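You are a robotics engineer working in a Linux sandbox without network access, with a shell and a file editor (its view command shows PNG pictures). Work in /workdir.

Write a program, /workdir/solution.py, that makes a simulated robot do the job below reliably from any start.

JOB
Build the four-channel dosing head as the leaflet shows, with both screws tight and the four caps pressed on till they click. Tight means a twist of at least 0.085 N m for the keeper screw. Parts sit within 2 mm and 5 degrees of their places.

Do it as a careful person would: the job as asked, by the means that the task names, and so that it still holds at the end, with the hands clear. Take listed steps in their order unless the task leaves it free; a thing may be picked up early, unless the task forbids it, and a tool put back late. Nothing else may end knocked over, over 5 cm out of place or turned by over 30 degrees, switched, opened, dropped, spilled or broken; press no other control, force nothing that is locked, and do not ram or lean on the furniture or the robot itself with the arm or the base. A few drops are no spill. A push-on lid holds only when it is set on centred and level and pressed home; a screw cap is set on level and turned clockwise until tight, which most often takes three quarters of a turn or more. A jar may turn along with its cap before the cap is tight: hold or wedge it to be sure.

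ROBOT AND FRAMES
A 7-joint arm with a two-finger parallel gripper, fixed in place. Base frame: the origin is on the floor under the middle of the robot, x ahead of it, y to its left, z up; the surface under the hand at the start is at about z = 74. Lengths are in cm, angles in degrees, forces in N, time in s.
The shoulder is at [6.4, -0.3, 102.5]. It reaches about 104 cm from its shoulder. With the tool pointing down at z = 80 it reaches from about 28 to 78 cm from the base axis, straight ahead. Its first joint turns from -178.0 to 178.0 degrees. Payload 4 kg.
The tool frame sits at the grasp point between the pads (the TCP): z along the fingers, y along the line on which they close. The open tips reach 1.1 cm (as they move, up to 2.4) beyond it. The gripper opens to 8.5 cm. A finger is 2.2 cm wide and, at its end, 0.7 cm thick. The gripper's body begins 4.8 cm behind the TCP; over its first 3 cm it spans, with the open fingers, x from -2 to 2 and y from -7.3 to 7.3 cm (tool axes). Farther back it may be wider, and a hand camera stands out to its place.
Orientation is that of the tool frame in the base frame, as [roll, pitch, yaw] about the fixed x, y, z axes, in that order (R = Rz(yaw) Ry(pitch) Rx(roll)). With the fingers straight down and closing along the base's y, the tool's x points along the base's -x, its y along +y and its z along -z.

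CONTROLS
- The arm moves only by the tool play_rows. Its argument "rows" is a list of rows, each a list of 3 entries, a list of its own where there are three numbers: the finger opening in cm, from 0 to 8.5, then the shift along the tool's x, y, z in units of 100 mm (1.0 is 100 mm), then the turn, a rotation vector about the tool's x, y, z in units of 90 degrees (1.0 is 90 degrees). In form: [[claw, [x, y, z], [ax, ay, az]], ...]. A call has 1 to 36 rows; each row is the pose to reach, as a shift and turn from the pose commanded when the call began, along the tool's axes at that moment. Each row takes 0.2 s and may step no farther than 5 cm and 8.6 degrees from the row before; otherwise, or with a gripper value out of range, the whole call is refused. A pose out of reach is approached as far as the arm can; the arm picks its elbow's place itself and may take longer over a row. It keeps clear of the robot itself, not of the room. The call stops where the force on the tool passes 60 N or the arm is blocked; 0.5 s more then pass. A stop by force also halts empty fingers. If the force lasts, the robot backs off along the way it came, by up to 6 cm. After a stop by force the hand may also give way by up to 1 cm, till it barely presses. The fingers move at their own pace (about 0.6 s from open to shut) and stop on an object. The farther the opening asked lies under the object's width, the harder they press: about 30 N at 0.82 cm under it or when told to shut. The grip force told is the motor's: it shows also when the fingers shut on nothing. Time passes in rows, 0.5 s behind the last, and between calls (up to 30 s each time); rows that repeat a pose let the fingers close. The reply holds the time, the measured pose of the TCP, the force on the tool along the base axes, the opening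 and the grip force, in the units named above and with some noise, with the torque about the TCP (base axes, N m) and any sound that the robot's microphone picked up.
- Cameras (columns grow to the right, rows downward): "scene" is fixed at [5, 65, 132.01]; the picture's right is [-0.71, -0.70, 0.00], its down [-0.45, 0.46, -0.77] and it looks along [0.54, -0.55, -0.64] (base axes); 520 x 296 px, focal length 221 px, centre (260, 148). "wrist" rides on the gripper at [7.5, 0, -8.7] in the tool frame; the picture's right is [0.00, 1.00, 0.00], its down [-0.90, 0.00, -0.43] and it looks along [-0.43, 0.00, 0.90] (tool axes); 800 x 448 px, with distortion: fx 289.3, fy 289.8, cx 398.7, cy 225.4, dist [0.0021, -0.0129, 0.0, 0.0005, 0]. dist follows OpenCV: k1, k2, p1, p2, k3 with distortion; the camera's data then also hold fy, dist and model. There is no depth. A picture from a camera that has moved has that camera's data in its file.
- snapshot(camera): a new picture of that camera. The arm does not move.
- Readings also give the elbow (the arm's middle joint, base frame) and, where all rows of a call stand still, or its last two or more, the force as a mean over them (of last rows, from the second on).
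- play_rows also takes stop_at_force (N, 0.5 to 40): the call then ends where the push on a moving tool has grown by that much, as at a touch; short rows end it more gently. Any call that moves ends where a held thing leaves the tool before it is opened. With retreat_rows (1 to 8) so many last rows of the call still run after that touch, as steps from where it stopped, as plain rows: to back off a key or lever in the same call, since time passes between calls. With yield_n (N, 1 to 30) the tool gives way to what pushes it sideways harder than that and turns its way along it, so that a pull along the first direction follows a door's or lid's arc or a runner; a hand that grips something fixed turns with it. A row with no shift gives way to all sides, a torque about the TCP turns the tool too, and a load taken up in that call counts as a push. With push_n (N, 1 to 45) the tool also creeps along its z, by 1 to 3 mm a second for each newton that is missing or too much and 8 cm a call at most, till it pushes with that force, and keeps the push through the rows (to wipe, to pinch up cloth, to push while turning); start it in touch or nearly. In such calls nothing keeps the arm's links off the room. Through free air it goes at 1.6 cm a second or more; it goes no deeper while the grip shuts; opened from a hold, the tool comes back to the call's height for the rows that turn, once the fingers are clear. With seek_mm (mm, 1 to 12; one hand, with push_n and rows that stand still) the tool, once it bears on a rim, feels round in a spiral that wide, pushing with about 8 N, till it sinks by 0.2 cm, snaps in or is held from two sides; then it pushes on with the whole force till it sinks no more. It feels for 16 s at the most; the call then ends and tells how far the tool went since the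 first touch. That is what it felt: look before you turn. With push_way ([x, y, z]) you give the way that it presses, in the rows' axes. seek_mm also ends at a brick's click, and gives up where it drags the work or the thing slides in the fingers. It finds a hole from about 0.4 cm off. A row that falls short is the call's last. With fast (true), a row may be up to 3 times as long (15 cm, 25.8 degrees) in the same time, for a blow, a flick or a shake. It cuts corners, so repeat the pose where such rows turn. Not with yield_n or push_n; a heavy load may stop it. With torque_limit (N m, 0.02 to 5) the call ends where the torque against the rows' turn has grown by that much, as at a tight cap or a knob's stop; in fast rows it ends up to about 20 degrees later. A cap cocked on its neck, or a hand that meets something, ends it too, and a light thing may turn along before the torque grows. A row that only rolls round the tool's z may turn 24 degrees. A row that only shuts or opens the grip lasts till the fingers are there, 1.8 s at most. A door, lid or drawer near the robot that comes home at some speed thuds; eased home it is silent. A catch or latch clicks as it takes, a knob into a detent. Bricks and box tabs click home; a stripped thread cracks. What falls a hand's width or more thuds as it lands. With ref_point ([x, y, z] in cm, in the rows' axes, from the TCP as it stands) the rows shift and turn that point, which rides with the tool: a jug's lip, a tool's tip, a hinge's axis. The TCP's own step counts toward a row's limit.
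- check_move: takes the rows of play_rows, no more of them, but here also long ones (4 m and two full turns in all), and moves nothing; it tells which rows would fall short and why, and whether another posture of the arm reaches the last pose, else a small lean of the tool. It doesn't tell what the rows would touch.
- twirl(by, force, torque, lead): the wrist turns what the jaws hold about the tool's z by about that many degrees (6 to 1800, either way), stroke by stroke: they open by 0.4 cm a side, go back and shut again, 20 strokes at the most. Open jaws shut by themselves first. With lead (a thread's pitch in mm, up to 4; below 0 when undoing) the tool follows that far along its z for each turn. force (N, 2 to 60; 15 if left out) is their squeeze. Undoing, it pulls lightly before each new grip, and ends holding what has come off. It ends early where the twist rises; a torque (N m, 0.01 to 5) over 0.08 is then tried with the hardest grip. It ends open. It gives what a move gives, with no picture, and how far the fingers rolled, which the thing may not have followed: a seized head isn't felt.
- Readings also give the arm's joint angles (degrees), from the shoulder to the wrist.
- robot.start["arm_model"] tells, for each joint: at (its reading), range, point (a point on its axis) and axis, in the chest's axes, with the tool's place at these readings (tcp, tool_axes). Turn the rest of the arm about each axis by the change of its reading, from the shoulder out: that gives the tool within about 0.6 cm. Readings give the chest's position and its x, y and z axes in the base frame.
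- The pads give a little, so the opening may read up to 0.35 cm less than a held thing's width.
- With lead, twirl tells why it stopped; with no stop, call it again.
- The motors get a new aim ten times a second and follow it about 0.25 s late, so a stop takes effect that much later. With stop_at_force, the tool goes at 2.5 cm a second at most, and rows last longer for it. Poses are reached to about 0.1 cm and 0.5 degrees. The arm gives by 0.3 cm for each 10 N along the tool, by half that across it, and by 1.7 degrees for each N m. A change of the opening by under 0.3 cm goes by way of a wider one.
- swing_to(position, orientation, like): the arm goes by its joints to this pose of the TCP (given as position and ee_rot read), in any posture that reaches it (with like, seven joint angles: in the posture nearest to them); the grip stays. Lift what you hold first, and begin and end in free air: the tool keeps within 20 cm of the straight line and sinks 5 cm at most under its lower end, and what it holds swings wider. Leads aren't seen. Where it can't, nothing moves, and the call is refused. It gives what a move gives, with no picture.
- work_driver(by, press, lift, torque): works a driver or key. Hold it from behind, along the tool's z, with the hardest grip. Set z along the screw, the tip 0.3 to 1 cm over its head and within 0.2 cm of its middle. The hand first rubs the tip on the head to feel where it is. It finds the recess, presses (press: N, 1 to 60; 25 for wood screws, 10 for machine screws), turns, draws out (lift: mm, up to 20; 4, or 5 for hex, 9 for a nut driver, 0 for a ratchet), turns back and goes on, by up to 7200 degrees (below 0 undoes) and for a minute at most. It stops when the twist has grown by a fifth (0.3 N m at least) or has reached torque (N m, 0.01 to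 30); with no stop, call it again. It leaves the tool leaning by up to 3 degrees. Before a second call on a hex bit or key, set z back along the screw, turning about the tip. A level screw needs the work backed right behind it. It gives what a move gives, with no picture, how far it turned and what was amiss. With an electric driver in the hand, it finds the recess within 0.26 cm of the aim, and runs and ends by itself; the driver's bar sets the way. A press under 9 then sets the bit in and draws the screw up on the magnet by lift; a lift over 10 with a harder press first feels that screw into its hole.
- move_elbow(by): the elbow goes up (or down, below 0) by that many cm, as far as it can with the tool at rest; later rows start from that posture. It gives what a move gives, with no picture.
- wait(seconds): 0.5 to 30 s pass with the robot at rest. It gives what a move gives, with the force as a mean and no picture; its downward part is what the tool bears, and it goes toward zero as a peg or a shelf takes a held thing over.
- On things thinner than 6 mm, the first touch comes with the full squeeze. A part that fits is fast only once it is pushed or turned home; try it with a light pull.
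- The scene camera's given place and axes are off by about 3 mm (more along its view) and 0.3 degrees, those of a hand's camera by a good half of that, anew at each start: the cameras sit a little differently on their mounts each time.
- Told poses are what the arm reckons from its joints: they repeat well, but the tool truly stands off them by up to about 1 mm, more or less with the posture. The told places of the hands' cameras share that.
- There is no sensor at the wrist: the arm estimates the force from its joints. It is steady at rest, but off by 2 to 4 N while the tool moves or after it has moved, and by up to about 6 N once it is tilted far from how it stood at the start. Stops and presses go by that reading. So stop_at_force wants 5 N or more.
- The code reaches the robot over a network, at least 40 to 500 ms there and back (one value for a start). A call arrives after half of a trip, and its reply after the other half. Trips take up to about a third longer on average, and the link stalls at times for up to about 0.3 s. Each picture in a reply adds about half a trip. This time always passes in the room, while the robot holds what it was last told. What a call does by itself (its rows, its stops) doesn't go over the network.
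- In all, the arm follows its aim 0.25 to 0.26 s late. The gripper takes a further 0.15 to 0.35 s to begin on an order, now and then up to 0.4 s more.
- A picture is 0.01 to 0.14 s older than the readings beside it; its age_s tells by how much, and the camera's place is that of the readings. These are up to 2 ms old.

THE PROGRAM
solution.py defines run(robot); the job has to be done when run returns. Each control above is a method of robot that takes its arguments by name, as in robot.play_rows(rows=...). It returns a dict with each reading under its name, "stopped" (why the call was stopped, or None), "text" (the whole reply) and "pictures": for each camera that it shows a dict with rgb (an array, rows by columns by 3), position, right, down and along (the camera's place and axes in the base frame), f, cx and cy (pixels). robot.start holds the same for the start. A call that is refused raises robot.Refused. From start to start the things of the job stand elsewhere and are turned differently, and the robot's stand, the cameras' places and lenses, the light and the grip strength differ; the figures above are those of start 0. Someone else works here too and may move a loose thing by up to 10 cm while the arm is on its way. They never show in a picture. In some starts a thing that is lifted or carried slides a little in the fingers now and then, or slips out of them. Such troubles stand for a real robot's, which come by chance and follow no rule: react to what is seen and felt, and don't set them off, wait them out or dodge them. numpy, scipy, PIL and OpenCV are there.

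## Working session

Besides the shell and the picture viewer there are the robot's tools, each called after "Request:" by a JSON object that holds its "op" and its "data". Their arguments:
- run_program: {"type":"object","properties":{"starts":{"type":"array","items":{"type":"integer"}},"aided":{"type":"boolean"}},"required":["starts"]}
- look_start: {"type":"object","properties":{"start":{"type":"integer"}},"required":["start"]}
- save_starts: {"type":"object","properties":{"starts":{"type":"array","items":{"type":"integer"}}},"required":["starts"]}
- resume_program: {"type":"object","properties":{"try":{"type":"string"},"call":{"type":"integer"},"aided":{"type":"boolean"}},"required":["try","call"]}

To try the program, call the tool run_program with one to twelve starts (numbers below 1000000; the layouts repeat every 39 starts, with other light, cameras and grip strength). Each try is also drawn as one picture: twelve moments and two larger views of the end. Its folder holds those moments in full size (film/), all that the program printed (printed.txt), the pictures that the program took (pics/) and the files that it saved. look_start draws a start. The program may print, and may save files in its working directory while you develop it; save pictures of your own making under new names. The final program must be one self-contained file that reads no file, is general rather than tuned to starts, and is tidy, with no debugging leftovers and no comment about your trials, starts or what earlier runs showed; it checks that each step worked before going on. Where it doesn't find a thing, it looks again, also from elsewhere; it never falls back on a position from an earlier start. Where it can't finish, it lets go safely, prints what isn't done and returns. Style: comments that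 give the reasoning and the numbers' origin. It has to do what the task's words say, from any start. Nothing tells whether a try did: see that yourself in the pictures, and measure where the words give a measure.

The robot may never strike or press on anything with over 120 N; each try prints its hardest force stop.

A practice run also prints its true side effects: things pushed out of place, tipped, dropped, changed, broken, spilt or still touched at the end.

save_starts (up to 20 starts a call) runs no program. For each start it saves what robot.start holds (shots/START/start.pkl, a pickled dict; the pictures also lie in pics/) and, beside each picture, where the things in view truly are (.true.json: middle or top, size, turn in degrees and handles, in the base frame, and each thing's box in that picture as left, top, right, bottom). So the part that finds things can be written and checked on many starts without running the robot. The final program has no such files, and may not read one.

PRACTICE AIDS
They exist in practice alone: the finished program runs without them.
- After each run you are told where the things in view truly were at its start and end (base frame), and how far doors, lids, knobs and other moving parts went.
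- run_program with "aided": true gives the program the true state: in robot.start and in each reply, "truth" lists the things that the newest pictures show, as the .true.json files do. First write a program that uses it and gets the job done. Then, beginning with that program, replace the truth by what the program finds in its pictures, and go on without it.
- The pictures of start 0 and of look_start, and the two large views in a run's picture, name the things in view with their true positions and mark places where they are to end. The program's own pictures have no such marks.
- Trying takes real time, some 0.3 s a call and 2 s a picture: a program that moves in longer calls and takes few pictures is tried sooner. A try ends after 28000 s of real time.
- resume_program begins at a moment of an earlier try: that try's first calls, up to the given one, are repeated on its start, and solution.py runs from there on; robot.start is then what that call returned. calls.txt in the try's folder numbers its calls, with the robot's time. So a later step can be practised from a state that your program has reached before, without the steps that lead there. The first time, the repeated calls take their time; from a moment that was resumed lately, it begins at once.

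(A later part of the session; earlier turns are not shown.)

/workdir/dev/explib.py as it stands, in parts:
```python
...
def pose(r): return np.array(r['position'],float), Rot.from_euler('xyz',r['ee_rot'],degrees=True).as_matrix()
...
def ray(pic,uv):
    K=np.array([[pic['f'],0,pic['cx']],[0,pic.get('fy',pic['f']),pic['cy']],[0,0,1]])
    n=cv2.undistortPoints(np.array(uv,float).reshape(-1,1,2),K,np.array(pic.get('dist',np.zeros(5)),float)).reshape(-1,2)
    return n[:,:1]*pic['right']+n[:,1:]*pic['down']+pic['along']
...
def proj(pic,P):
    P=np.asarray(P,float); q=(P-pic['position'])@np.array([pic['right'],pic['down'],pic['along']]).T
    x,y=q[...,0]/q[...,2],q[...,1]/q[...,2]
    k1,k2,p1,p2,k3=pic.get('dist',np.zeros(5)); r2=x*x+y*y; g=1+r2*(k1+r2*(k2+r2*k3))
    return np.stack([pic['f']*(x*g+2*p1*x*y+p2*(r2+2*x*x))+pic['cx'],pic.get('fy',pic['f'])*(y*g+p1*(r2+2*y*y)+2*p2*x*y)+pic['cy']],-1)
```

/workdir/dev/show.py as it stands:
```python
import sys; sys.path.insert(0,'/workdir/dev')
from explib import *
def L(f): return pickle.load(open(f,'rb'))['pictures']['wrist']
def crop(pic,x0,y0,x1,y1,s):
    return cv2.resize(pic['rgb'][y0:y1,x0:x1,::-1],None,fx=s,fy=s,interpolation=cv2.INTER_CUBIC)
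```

View /workdir/v/a.png

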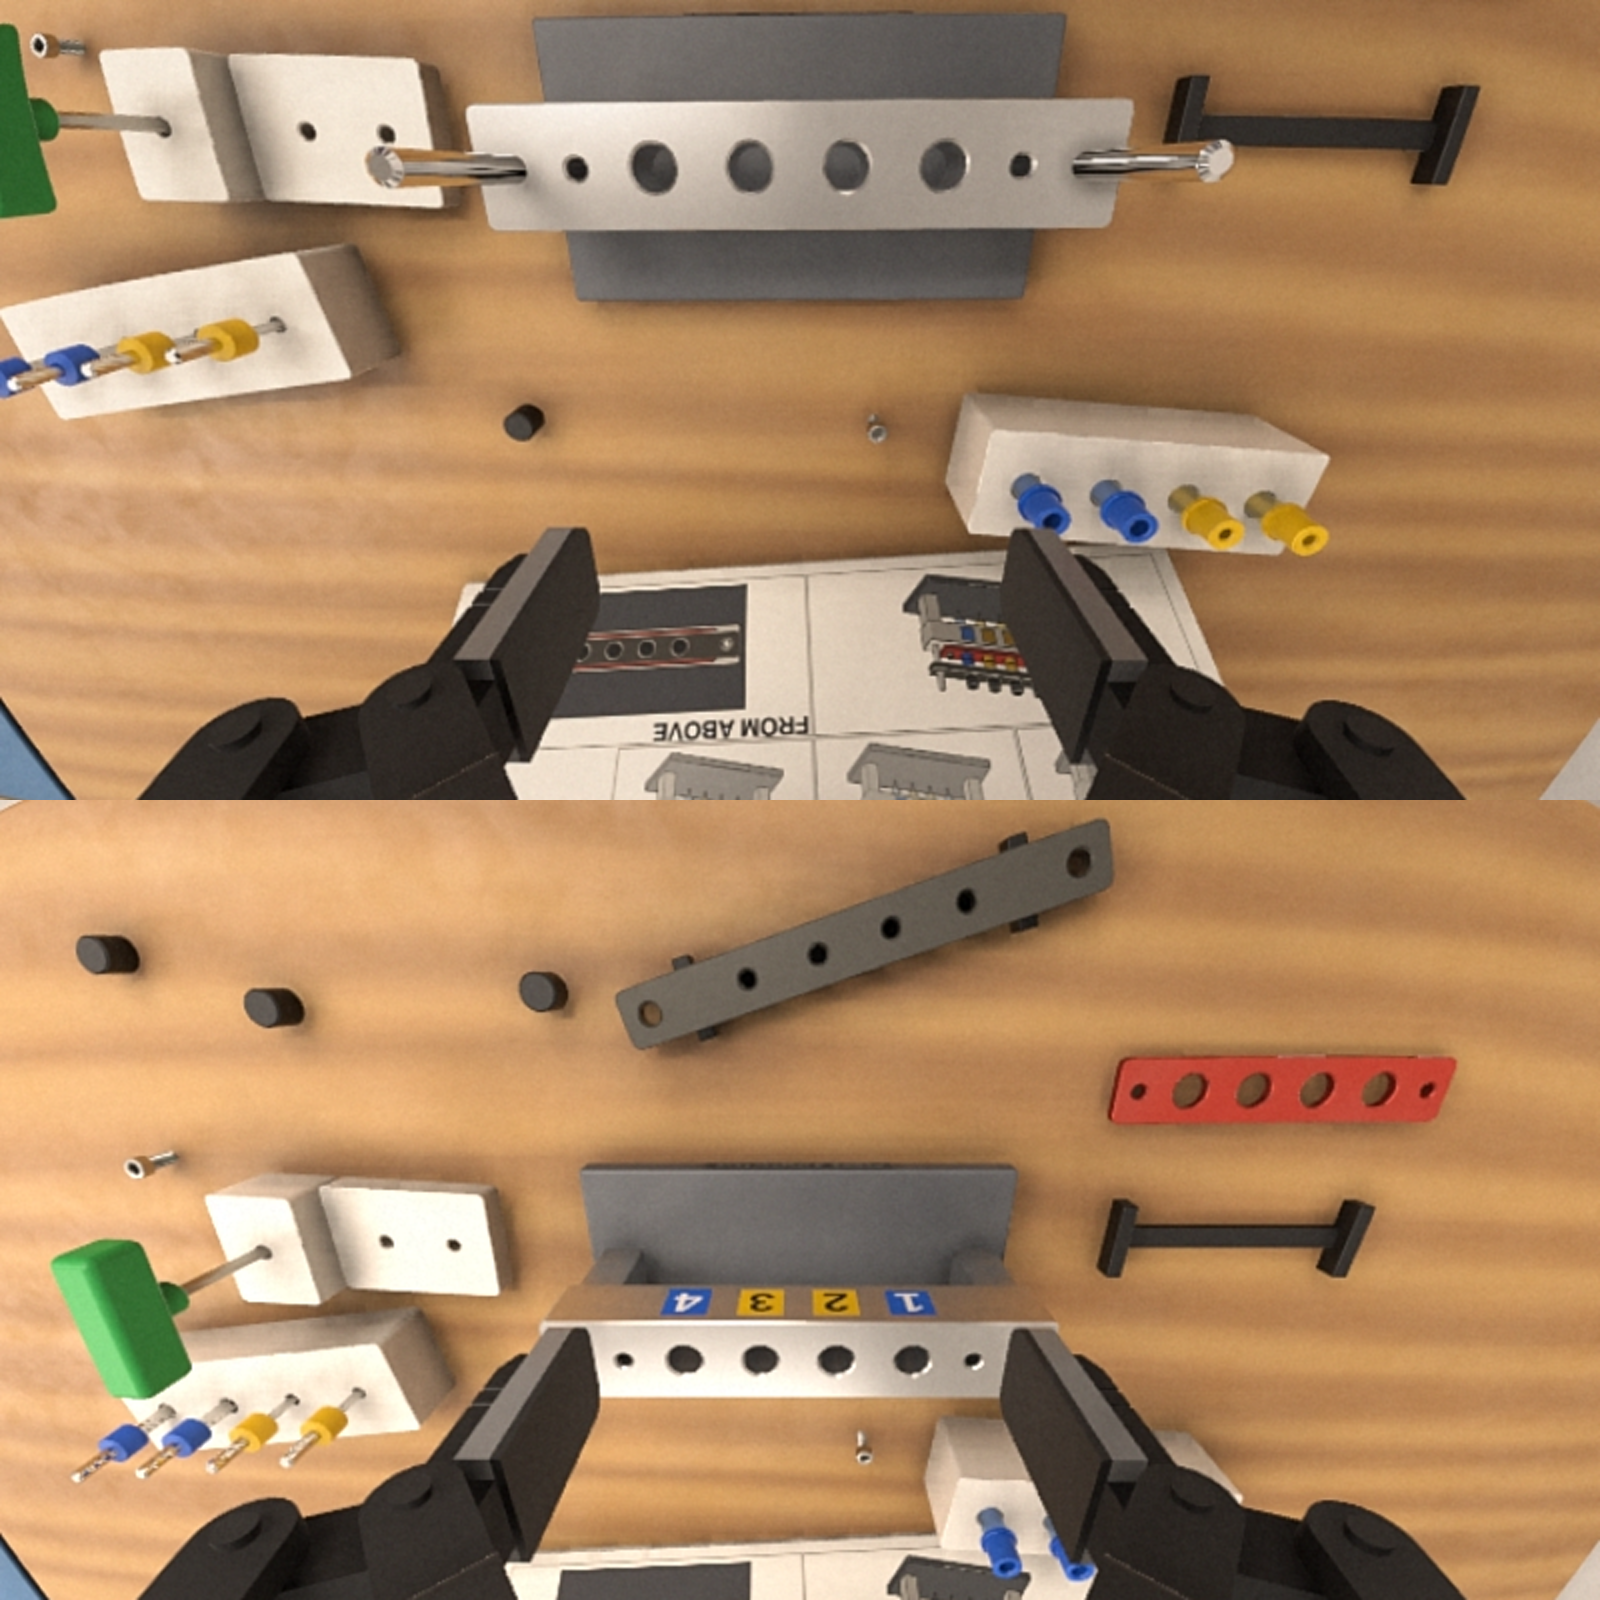

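View /workdir/v/b.png

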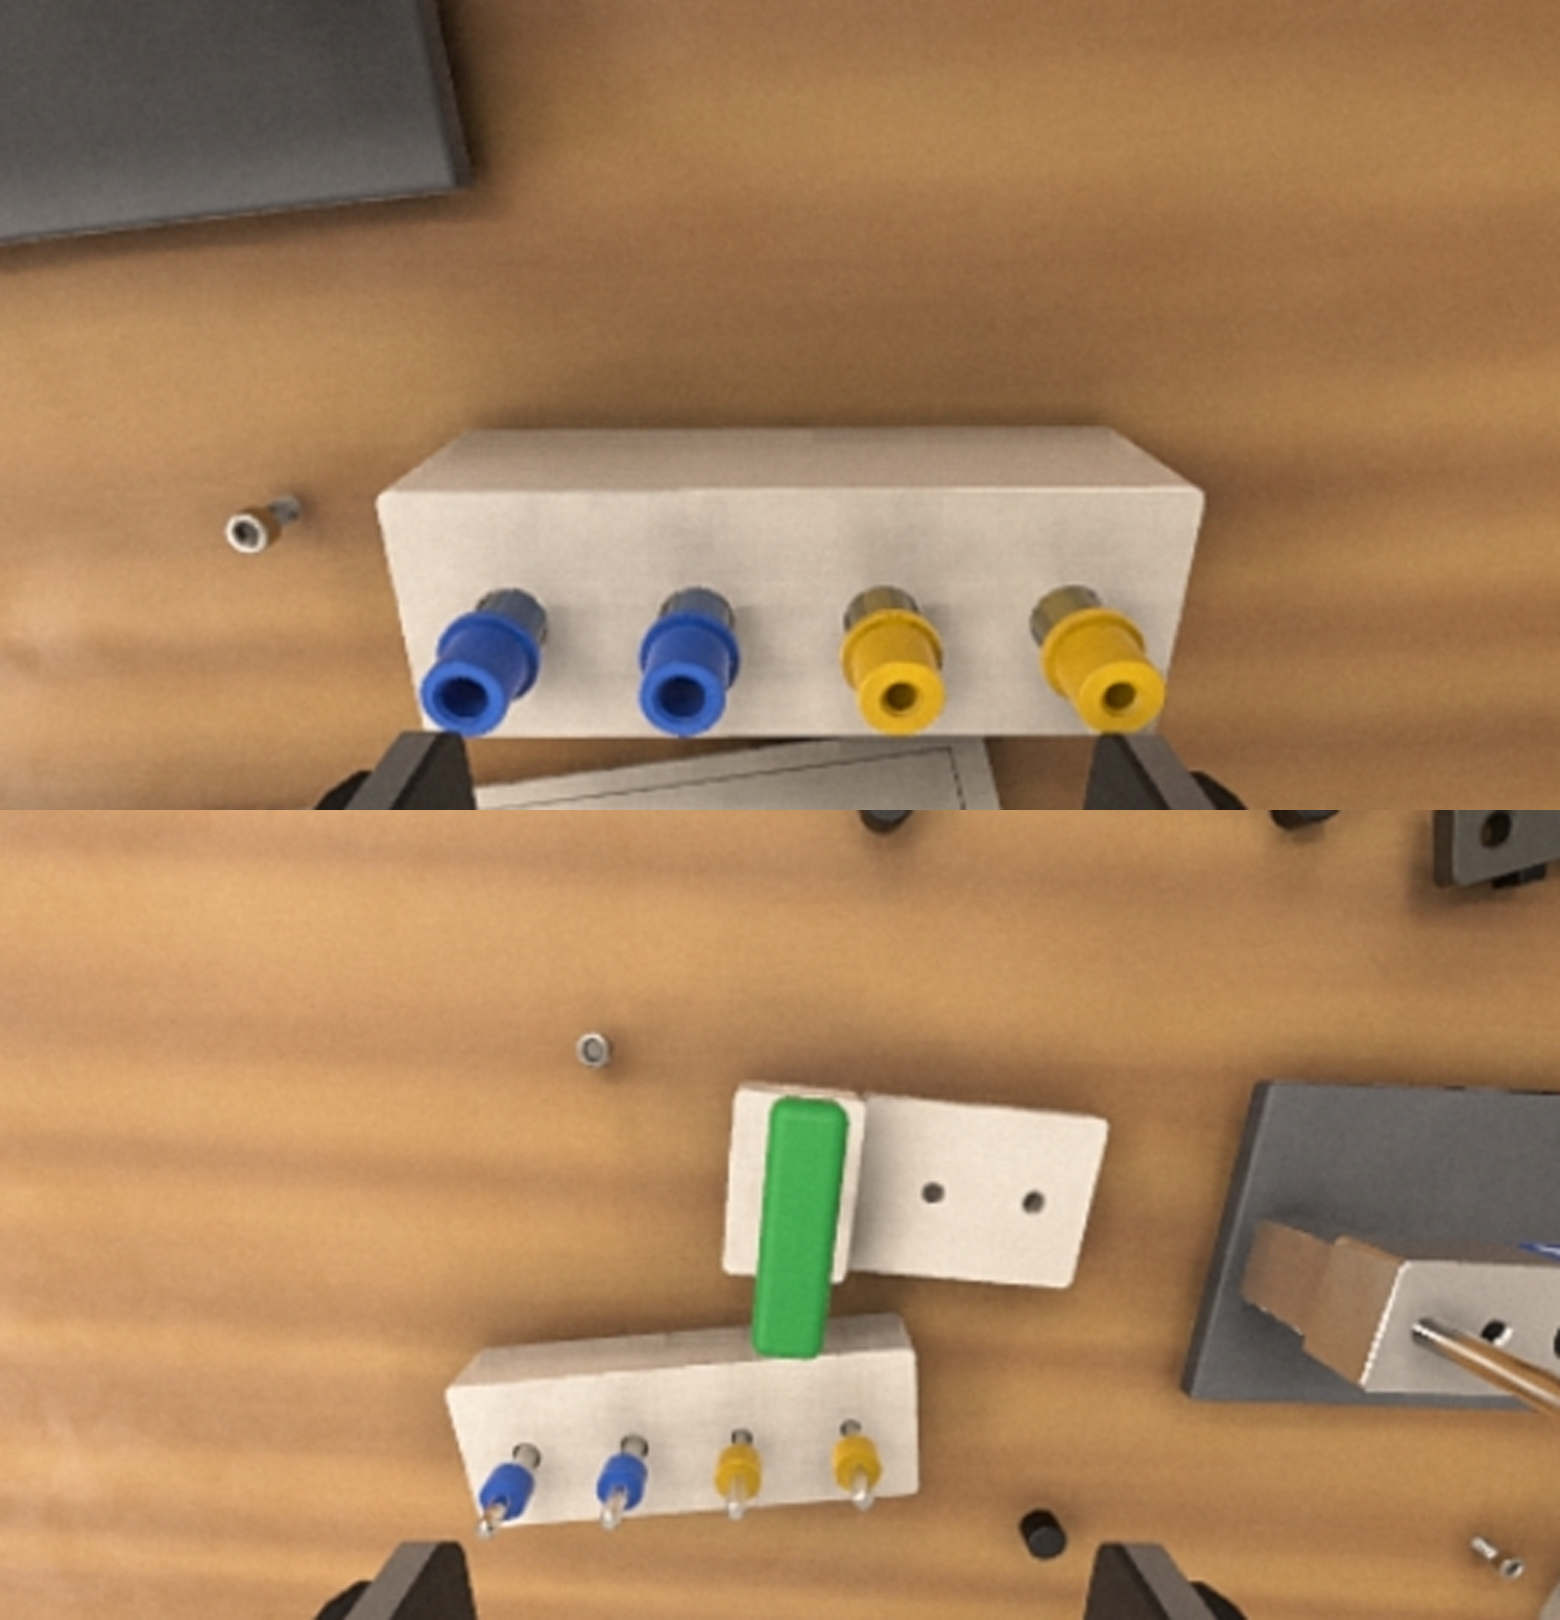

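View /workdir/v/c.png

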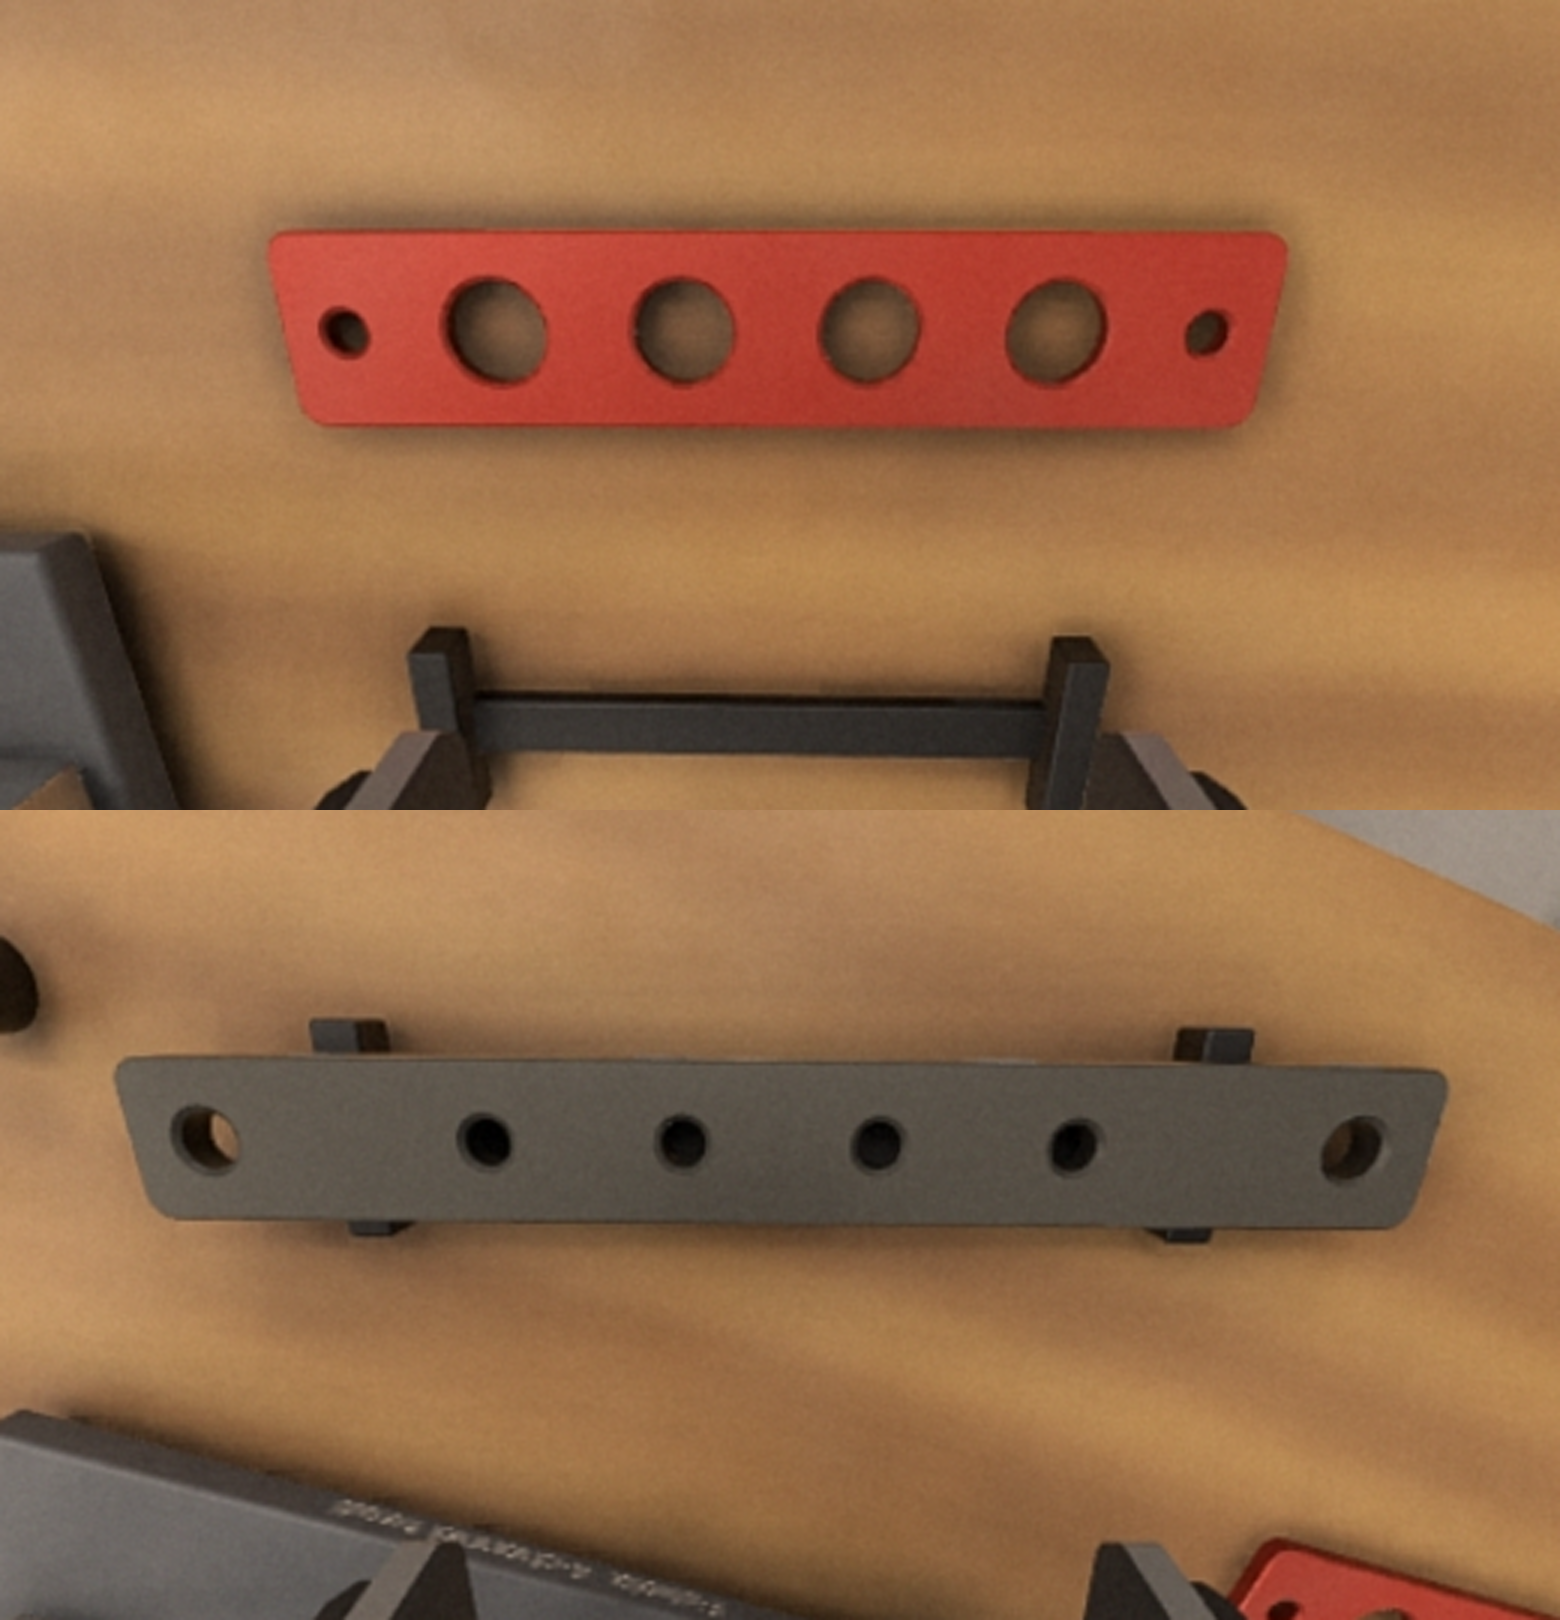

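View /workdir/v/d.png

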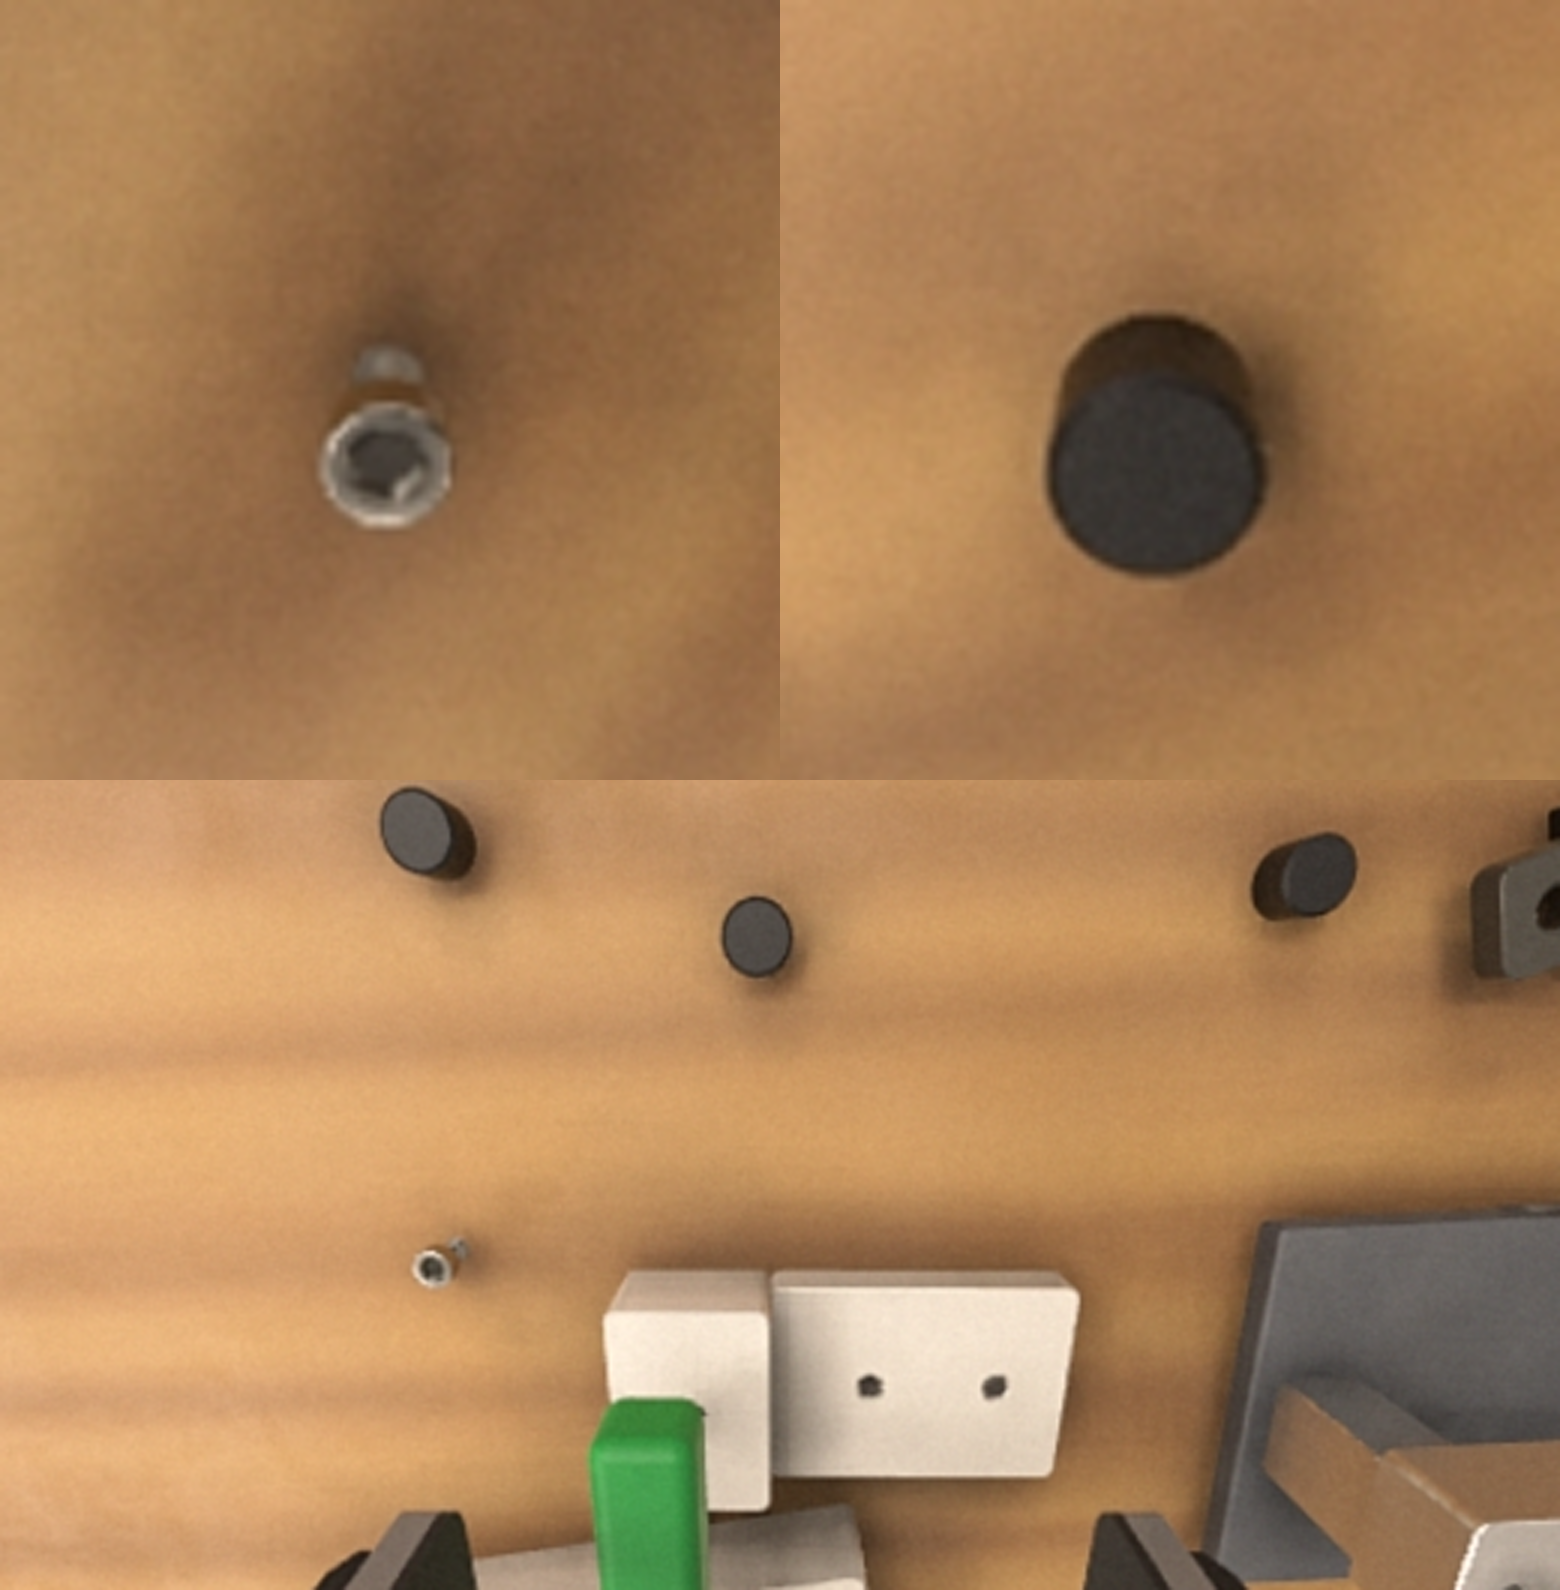

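```bash
cd /workdir; cat >> dev/show.py <<'E'
def ortho(pic,c,ex,ey,w,h,res=80,grid=True):
    xs=(np.arange(int(w*res))-(w*res-1)/2)/res; ys=(np.arange(int(h*res))-(h*res-1)/2)/res
    P=np.array(c)+xs[None,:,None]*np.array(ex)-ys[:,None,None]*np.array(ey)
    uv=proj(pic,P).astype(np.float32)
    im=cv2.remap(np.ascontiguousarray(pic['rgb'][:,:,::-1]),uv[...,0],uv[...,1],cv2.INTER_CUBIC)
    if grid:
        for x in np.arange(-int(w/2),int(w/2)+1):
            u=int(round(x*res+(w*res-1)/2)); im[::4,min(u,im.shape[1]-1)]=(0,255,0) if x else (255,0,255)
        for y in np.arange(-int(h/2),int(h/2)+1):
            u=int(round(y*res+(h*res-1)/2)); im[min(u,im.shape[0]-1),::4]=(0,255,0) if y else (255,0,255)
    return im
def ax(yaw):
    c,s=np.cos(np.radians(yaw)),np.sin(np.radians(yaw)); return np.array([c,s,0]),np.array([-s,c,0])
def tri(obs):
    A=np.zeros((3,3)); b=np.zeros(3)
    for pic,uv in obs:
        d=ray(pic,uv)[0]; d/=np.linalg.norm(d); M=np.eye(3)-np.outer(d,d); A+=M; b+=M@pic['position']
    return np.linalg.solve(A,b)
E
python3 - <<'E'
import sys; sys.path.insert(0,'/workdir/dev')
from show import *
d='runs/006_start0/'
A,B=L(d+'stand_top.pkl'),L(d+'stand_obl.pkl')
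for a,b in (((576,168),(623,560)),((654,167),(684,560)),((944,165),(912,560)),((1021,165),(973,560))):
    print(tri([(A,np.array(a)/2-.25),(B,np.array(b)/2-.25)]))
ex,ey=ax(-45)
ims=[ortho(A,[44.9,30.8,83.6],ex,ey,22,5,70)]
ims.append(ortho(L(d+'plate.pkl'),[22.4,40.4,74.6],*ax(-44),22,4,70))
ims.append(ortho(L(d+'bar.pkl'),[32.7,21.7,76.2],*ax(-27),22,4,70))
ims.append(ortho(L(d+'barrels.pkl'),[43.25,52.35,82.1],*ax(-50),22,4,70))
cv2.imwrite('v/a.png',np.vstack(ims))
E
```

```text
[49.64907156 25.74646419 83.10266059]
[47.93095575 27.45523537 83.11797393]
[41.58085042 33.81297148 83.13324387]
[39.89191362 35.51660056 83.11794634]
```

View /workdir/v/a.png

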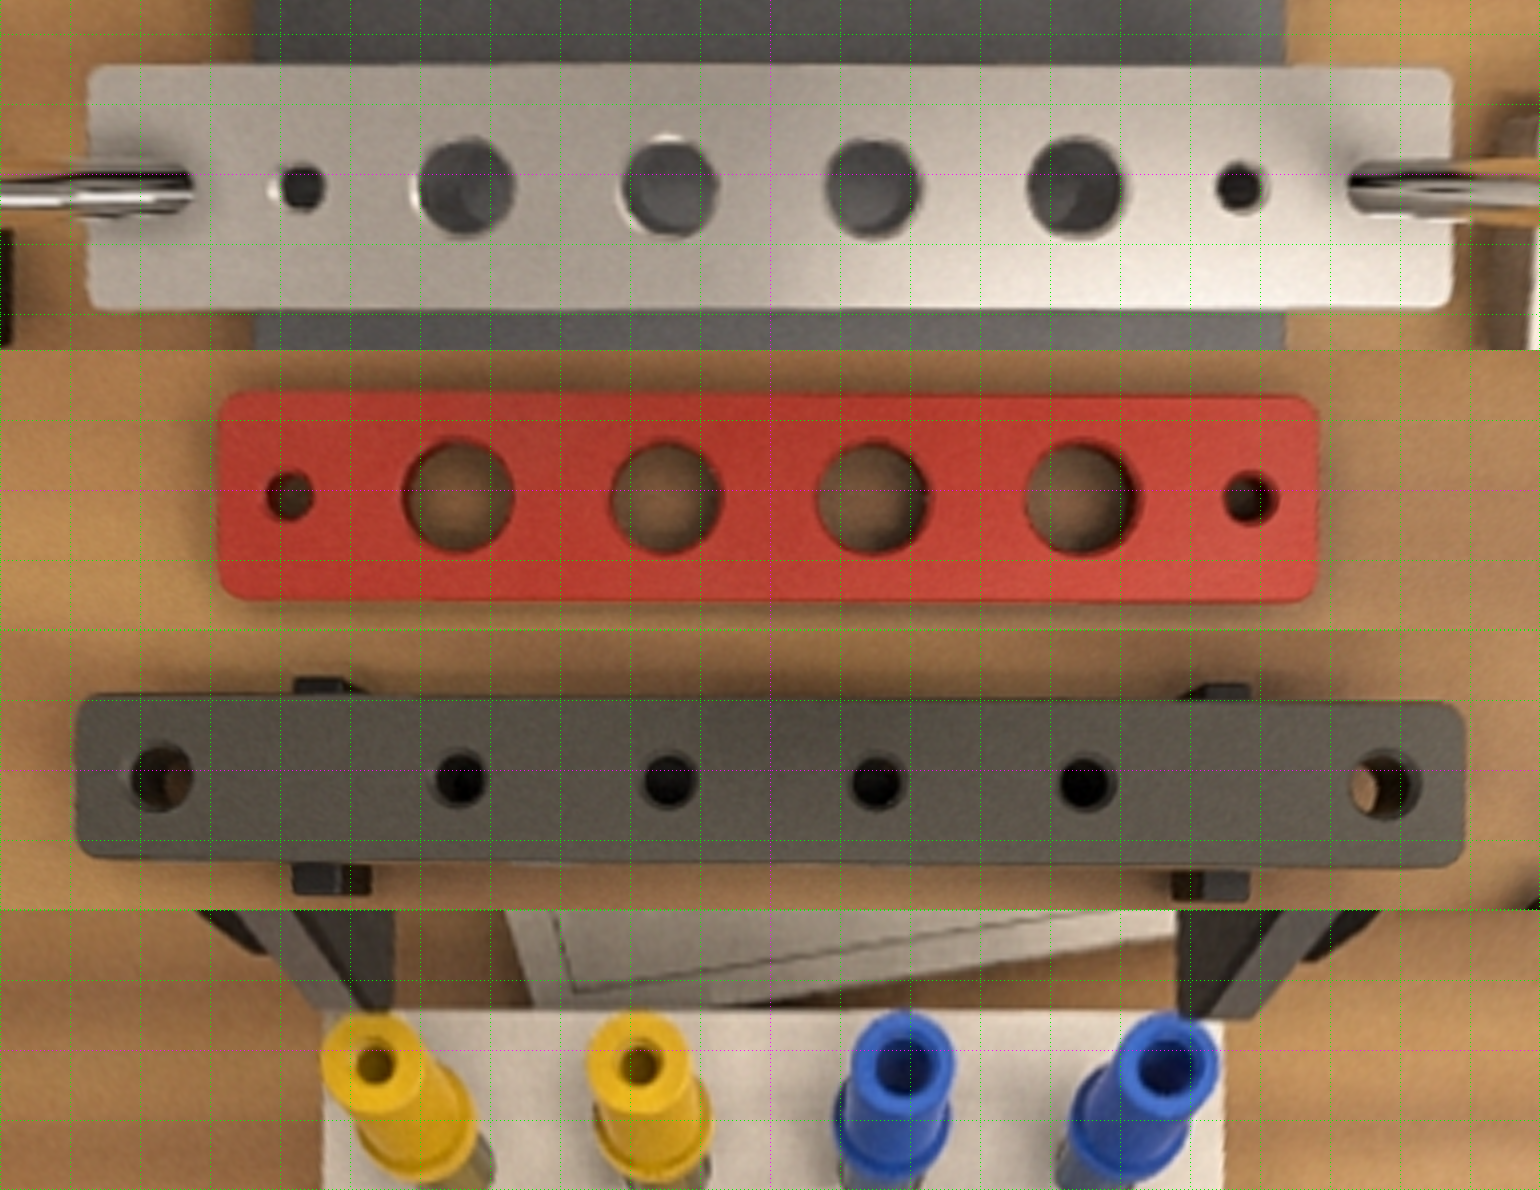

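```bash
cd /workdir; python3 - <<'E'
import sys; sys.path.insert(0,'/workdir/dev')
from show import *
np.set_printoptions(precision=3,suppress=True,linewidth=200)
for i in range(0,39,4):
    d=pickle.load(open(f'shots/{i}/start.pkl','rb')); p,R=pose(d); w=d['pictures']['wrist']
    print(i,R.T@(w['position']-p),R.T@w['along'],R.T@w['right'],w['f'],w['fy'],w['cx'],w['cy'],w['dist'],d['arm_model']['point'][1])
ims=[cv2.resize(cv2.imread(f'shots/{i}/pics/000_wrist.png'),None,fx=.5,fy=.5,interpolation=cv2.INTER_AREA) for i in range(12,32)]
cv2.imwrite('v/a.png',np.vstack([np.hstack(ims[r*4:r*4+4]) for r in range(5)]))
E
```

```text
0 [ 7.455  0.065 -8.713] [-0.429 -0.001  0.903] [-0.     1.     0.001] 289.3 289.8 398.7 225.4 [ 0.002 -0.013  0.     0.001  0.   ] [6.42, -0.34, 0.0]
4 [ 7.6    0.077 -8.71 ] [-0.429 -0.001  0.903] [0.002 1.    0.002] 289.3 289.8 398.7 225.4 [ 0.002 -0.013  0.     0.001  0.   ] [6.13, -0.52, 0.0]
8 [ 7.605 -0.013 -8.723] [-0.43   0.001  0.903] [ 0.001  1.    -0.001] 289.3 289.8 398.7 225.4 [ 0.002 -0.013  0.     0.001  0.   ] [5.98, -0.54, 0.0]
12 [ 7.435  0.052 -8.703] [-0.43  -0.001  0.903] [0.    1.    0.001] 289.3 289.8 398.7 225.4 [ 0.002 -0.013  0.     0.001  0.   ] [5.74, -0.47, 0.0]
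16 [ 7.48   0.103 -8.69 ] [-0.43   0.001  0.903] [ 0.001  1.    -0.001] 289.3 289.8 398.7 225.4 [ 0.002 -0.013  0.     0.001  0.   ] [6.53, -0.05, 0.0]
20 [ 7.44  -0.002 -8.69 ] [-0.431  0.001  0.902] [-0.001  1.    -0.002] 289.3 289.8 398.7 225.4 [ 0.002 -0.013  0.     0.001  0.   ] [6.0, -0.54, 0.0]
24 [ 7.47  0.06 -8.68] [-0.43   0.001  0.903] [-0.001  1.    -0.001] 289.3 289.8 398.7 225.4 [ 0.002 -0.013  0.     0.001  0.   ] [5.7, -0.45, 0.0]
28 [ 7.55   0.108 -8.7  ] [-0.43  -0.002  0.903] [-0.001  1.     0.002] 289.3 289.8 398.7 225.4 [ 0.002 -0.013  0.     0.001  0.   ] [5.72, -0.46, 0.0]
32 [ 7.565  0.038 -8.723] [-0.429 -0.001  0.903] [-0.     1.     0.001] 289.3 289.8 398.7 225.4 [ 0.002 -0.013  0.     0.001  0.   ] [6.44, -0.31, 0.0]
36 [ 7.455  0.048 -8.723] [-0.427 -0.     0.904] [-0.001  1.    -0.   ] 289.3 289.8 398.7 225.4 [ 0.002 -0.013  0.     0.001  0.   ] [5.81, -0.5, 0.0]
```

View /workdir/v/a.png

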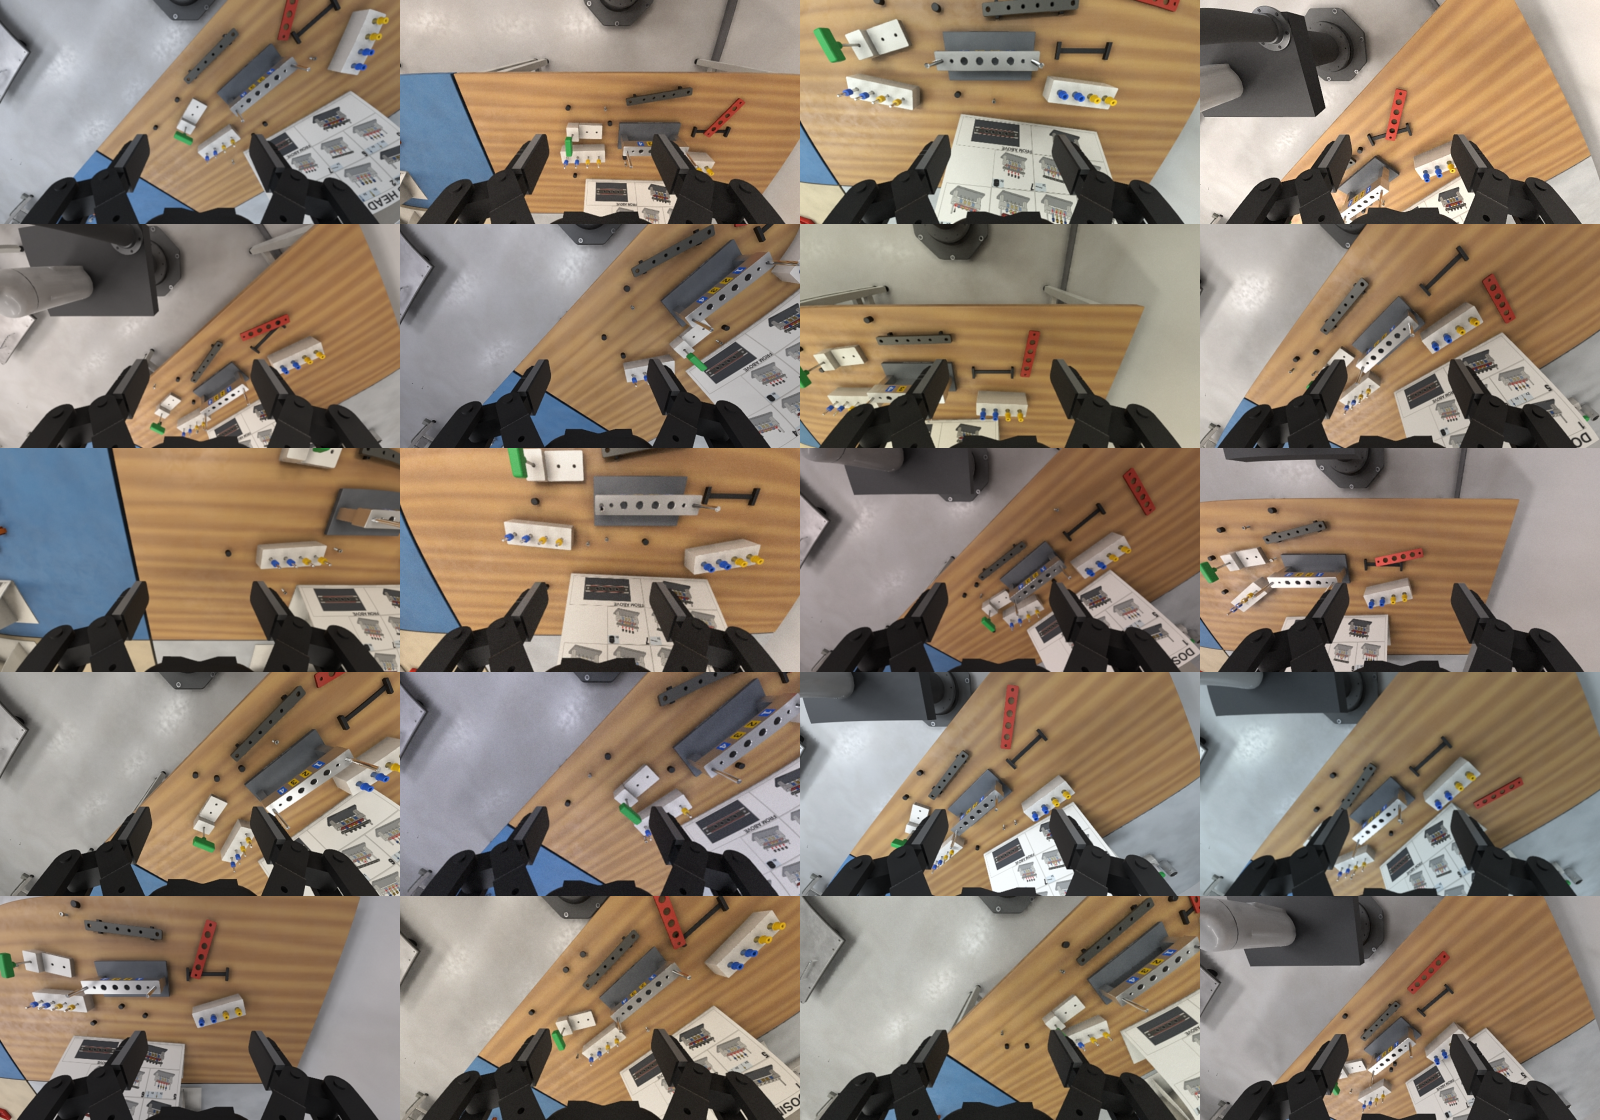

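```bash
cd /workdir; mkdir -p src; cat > src/a_geom.py <<'E'
import itertools

import cv2
import numpy as np
from scipy import ndimage
from scipy.optimize import least_squares
from scipy.spatial.transform import Rotation

# ---------------------------------------------------------------- geometry
UP = np.array([0.0, 0.0, 1.0])
FLIP = np.diag([1.0, -1.0, -1.0])   # tool pointing down, its x along the base's x


def vec(*v):
    return np.array(v, float)


def norm(v):
    return float(np.linalg.norm(v))


def unit(v):
    return np.asarray(v, float) / norm(v)


def wrap(angle):
    return (angle + 180.0) % 360.0 - 180.0


def turn(rotvec):
    """Rotation matrix of a rotation vector in degrees."""
    return Rotation.from_rotvec(rotvec, degrees=True).as_matrix()


def rotvec(R):
    return Rotation.from_matrix(R).as_rotvec(degrees=True)


def spin(yaw):
    return turn([0.0, 0.0, yaw])


def heading(v):
    return float(np.degrees(np.arctan2(v[1], v[0])))


def flat(yaw):
    """Level unit vector with this heading."""
    return vec(np.cos(np.radians(yaw)), np.sin(np.radians(yaw)), 0.0)


def at_height(p, z):
    return vec(p[0], p[1], z)


def shortest_turn(a, b):
    """The smallest rotation that takes direction a to direction b."""
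    axis = np.cross(a, b)
    if norm(axis) < 1e-9:
        return np.eye(3)
    return turn(unit(axis) * np.degrees(np.arctan2(norm(axis), np.dot(a, b))))


def tool_down(yaw, pitch=0.0):
    """Fingers down and closing level, the camera's side toward yaw, the tips leaning that way by pitch."""
    return spin(yaw) @ FLIP @ turn([0.0, pitch, 0.0])


def yaw_and_lean(R):
    """Split a tool orientation into a lean (level rotation vector) applied after a plain tool_down(yaw)."""
    lean = shortest_turn(-UP, R[:, 2])
    return heading((lean.T @ R)[:, 0]), rotvec(lean)


class Frame:
    """A rigid pose: place p, axes R."""

    def __init__(self, p, R=None):
        self.p = np.array(p, float)
        self.R = np.eye(3) if R is None else np.array(R, float)

    def __matmul__(self, other):
        return Frame(self.p + self.R @ other.p, self.R @ other.R)

    def inverse(self):
        return Frame(-self.R.T @ self.p, self.R.T)

    def world(self, local):
        return np.asarray(local, float) @ self.R.T + self.p

    def local(self, world):
        return (np.asarray(world, float) - self.p) @ self.R

    def shifted(self, by):
        return Frame(self.p + by, self.R)

    @property
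    def yaw(self):
        return heading(self.R[:, 0])
E
cat > dev/arm0.py <<'E'
import pickle
class Hand:
    def __init__(s,robot):
        s.robot=robot; s.reply=robot.start; s.claw=8.5
        s.shoulder=np.array(robot.start['arm_model']['point'][0])*[1,1,0]+robot.start['chest position']
    @property
    def pose(s): return Frame(s.reply['position'],Rotation.from_euler('xyz',s.reply['ee_rot'],degrees=True).as_matrix())
    def bearing(s,p): return heading(p-s.shoulder)
    def do(s,name,**kw):
        s.reply=getattr(s.robot,name)(**kw)
        if s.reply['stopped']: print('  STOP',s.reply['stopped'])
        for l in s.reply['text'].split('\n'):
            if not l.startswith(('time','position','ee_rot','ft_force','torque:','finger_gap','grip_force','joint','elbow','chest','truth')): print('   >',l[:400])
        return s.reply
    def rows(s,poses,**kw):
        h=s.pose
        rows=[[s.claw,(h.local(q.p)/10).tolist(),(rotvec(h.R.T@q.R)/90).tolist()] for q in poses]
        return s.do('play_rows',rows=rows,**kw)
    def line(s,goal,step=2.0,hold=1,**kw):
        h=s.pose; w=rotvec(h.R.T@goal.R)
        n=int(max(1,np.ceil(norm(goal.p-h.p)/step),np.ceil(norm(w)/8)))
        return s.rows([Frame(h.p+(goal.p-h.p)*k/n,h.R@turn(w*k/n)) for k in range(1,n+1)]+[goal]*hold,**kw)
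    def arc(s,goal):
        def co(q):
            yaw,lean=yaw_and_lean(q.R); b=s.bearing(q.p)
            return np.r_[norm((q.p-s.shoulder)[:2]),b,q.p[2],wrap(yaw-b),spin(-b)@lean]
        def po(c):
            return Frame(at_height(s.shoulder+c[0]*flat(c[1]),c[2]),turn(spin(c[1])@c[4:])@tool_down(c[1]+c[3]))
        while True:
            a,b=co(s.pose),co(goal); d=b-a
            n=int(np.ceil(max(norm([d[0],np.radians(d[1])*max(a[0],b[0]),d[2]])/4,(abs(d[1]+d[3])+norm(d[4:])+abs(d[1])*.5)/8,1)))
            m=min(n,20)
            s.rows([po(a+d*k/n) for k in range(1,m+1)]+([goal] if m==n else []))
            if m==n or s.reply['stopped']: return
    def travel(s,goal,z=98):
        h=s.pose
        if h.p[2]<z-1: s.line(Frame(at_height(h.p,z),h.R),4,0)
        s.arc(Frame(at_height(goal.p,max(z,goal.p[2])),goal.R))
        if goal.p[2]<z: s.line(goal,3)
    def grip(s,claw,n=3):
        s.claw=claw; return s.rows([s.pose]*n)
    def st(s,tag=''):
        r=s.reply; print(tag,'t',r['time'],r['position'],r['ee_rot'],'F',r['ft_force'],'T',r['torque'],'gap',r['finger_gap'],r['grip_force'])
    def snap(s,name=None,cam='wrist'):
        r=s.do('snapshot',camera=cam)
        if name: pickle.dump(r,open(name+'.pkl','wb'))
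        return r
CAM=vec(7.5,0,-8.7)
def cam_pose(eye,yaw,pitch=0):
    R=tool_down(yaw,pitch); return Frame(eye-R@CAM,R)
E
cat > dev/e2.py <<'E'
def run(robot):
    h=Hand(robot); T={}
    def note(r):
        for t in r['truth']: T[(t['name'],tuple(t['centre']))]=t
    note(robot.start)
    for k,b in enumerate((-15,45)):
        h.travel(cam_pose(at_height(h.shoulder+60*flat(b),116),b,5),106); note(h.snap('sweep%d'%k))
    st=[t for t in T.values() if t['name']=='head stand'][0]
    c=np.array(st['centre']); b=h.bearing(c); rad=norm((c-h.shoulder)[:2])
    k=0
    for r,pitch,offs in ((58,29,(-30,0,30)),(38,10,(38,0,-38))):
        for o in offs:
            h.travel(cam_pose(at_height(h.shoulder+r*flat(b+o),108),b+o,pitch),95); note(h.snap('survey%d'%k)); k+=1
            print(h.reply['joint angles'])
    for k,dy in enumerate((-135,-45,45,135)):
        h.travel(Frame(at_height(c,95),tool_down(b+dy)),95); note(h.snap('cal%d'%k)); print(h.reply['joint angles'])
    pickle.dump(list(T.values()),open('truth.pkl','wb'))
E
cat src/a_geom.py dev/arm0.py dev/e2.py > solution.py
```

```text
(no output)
```

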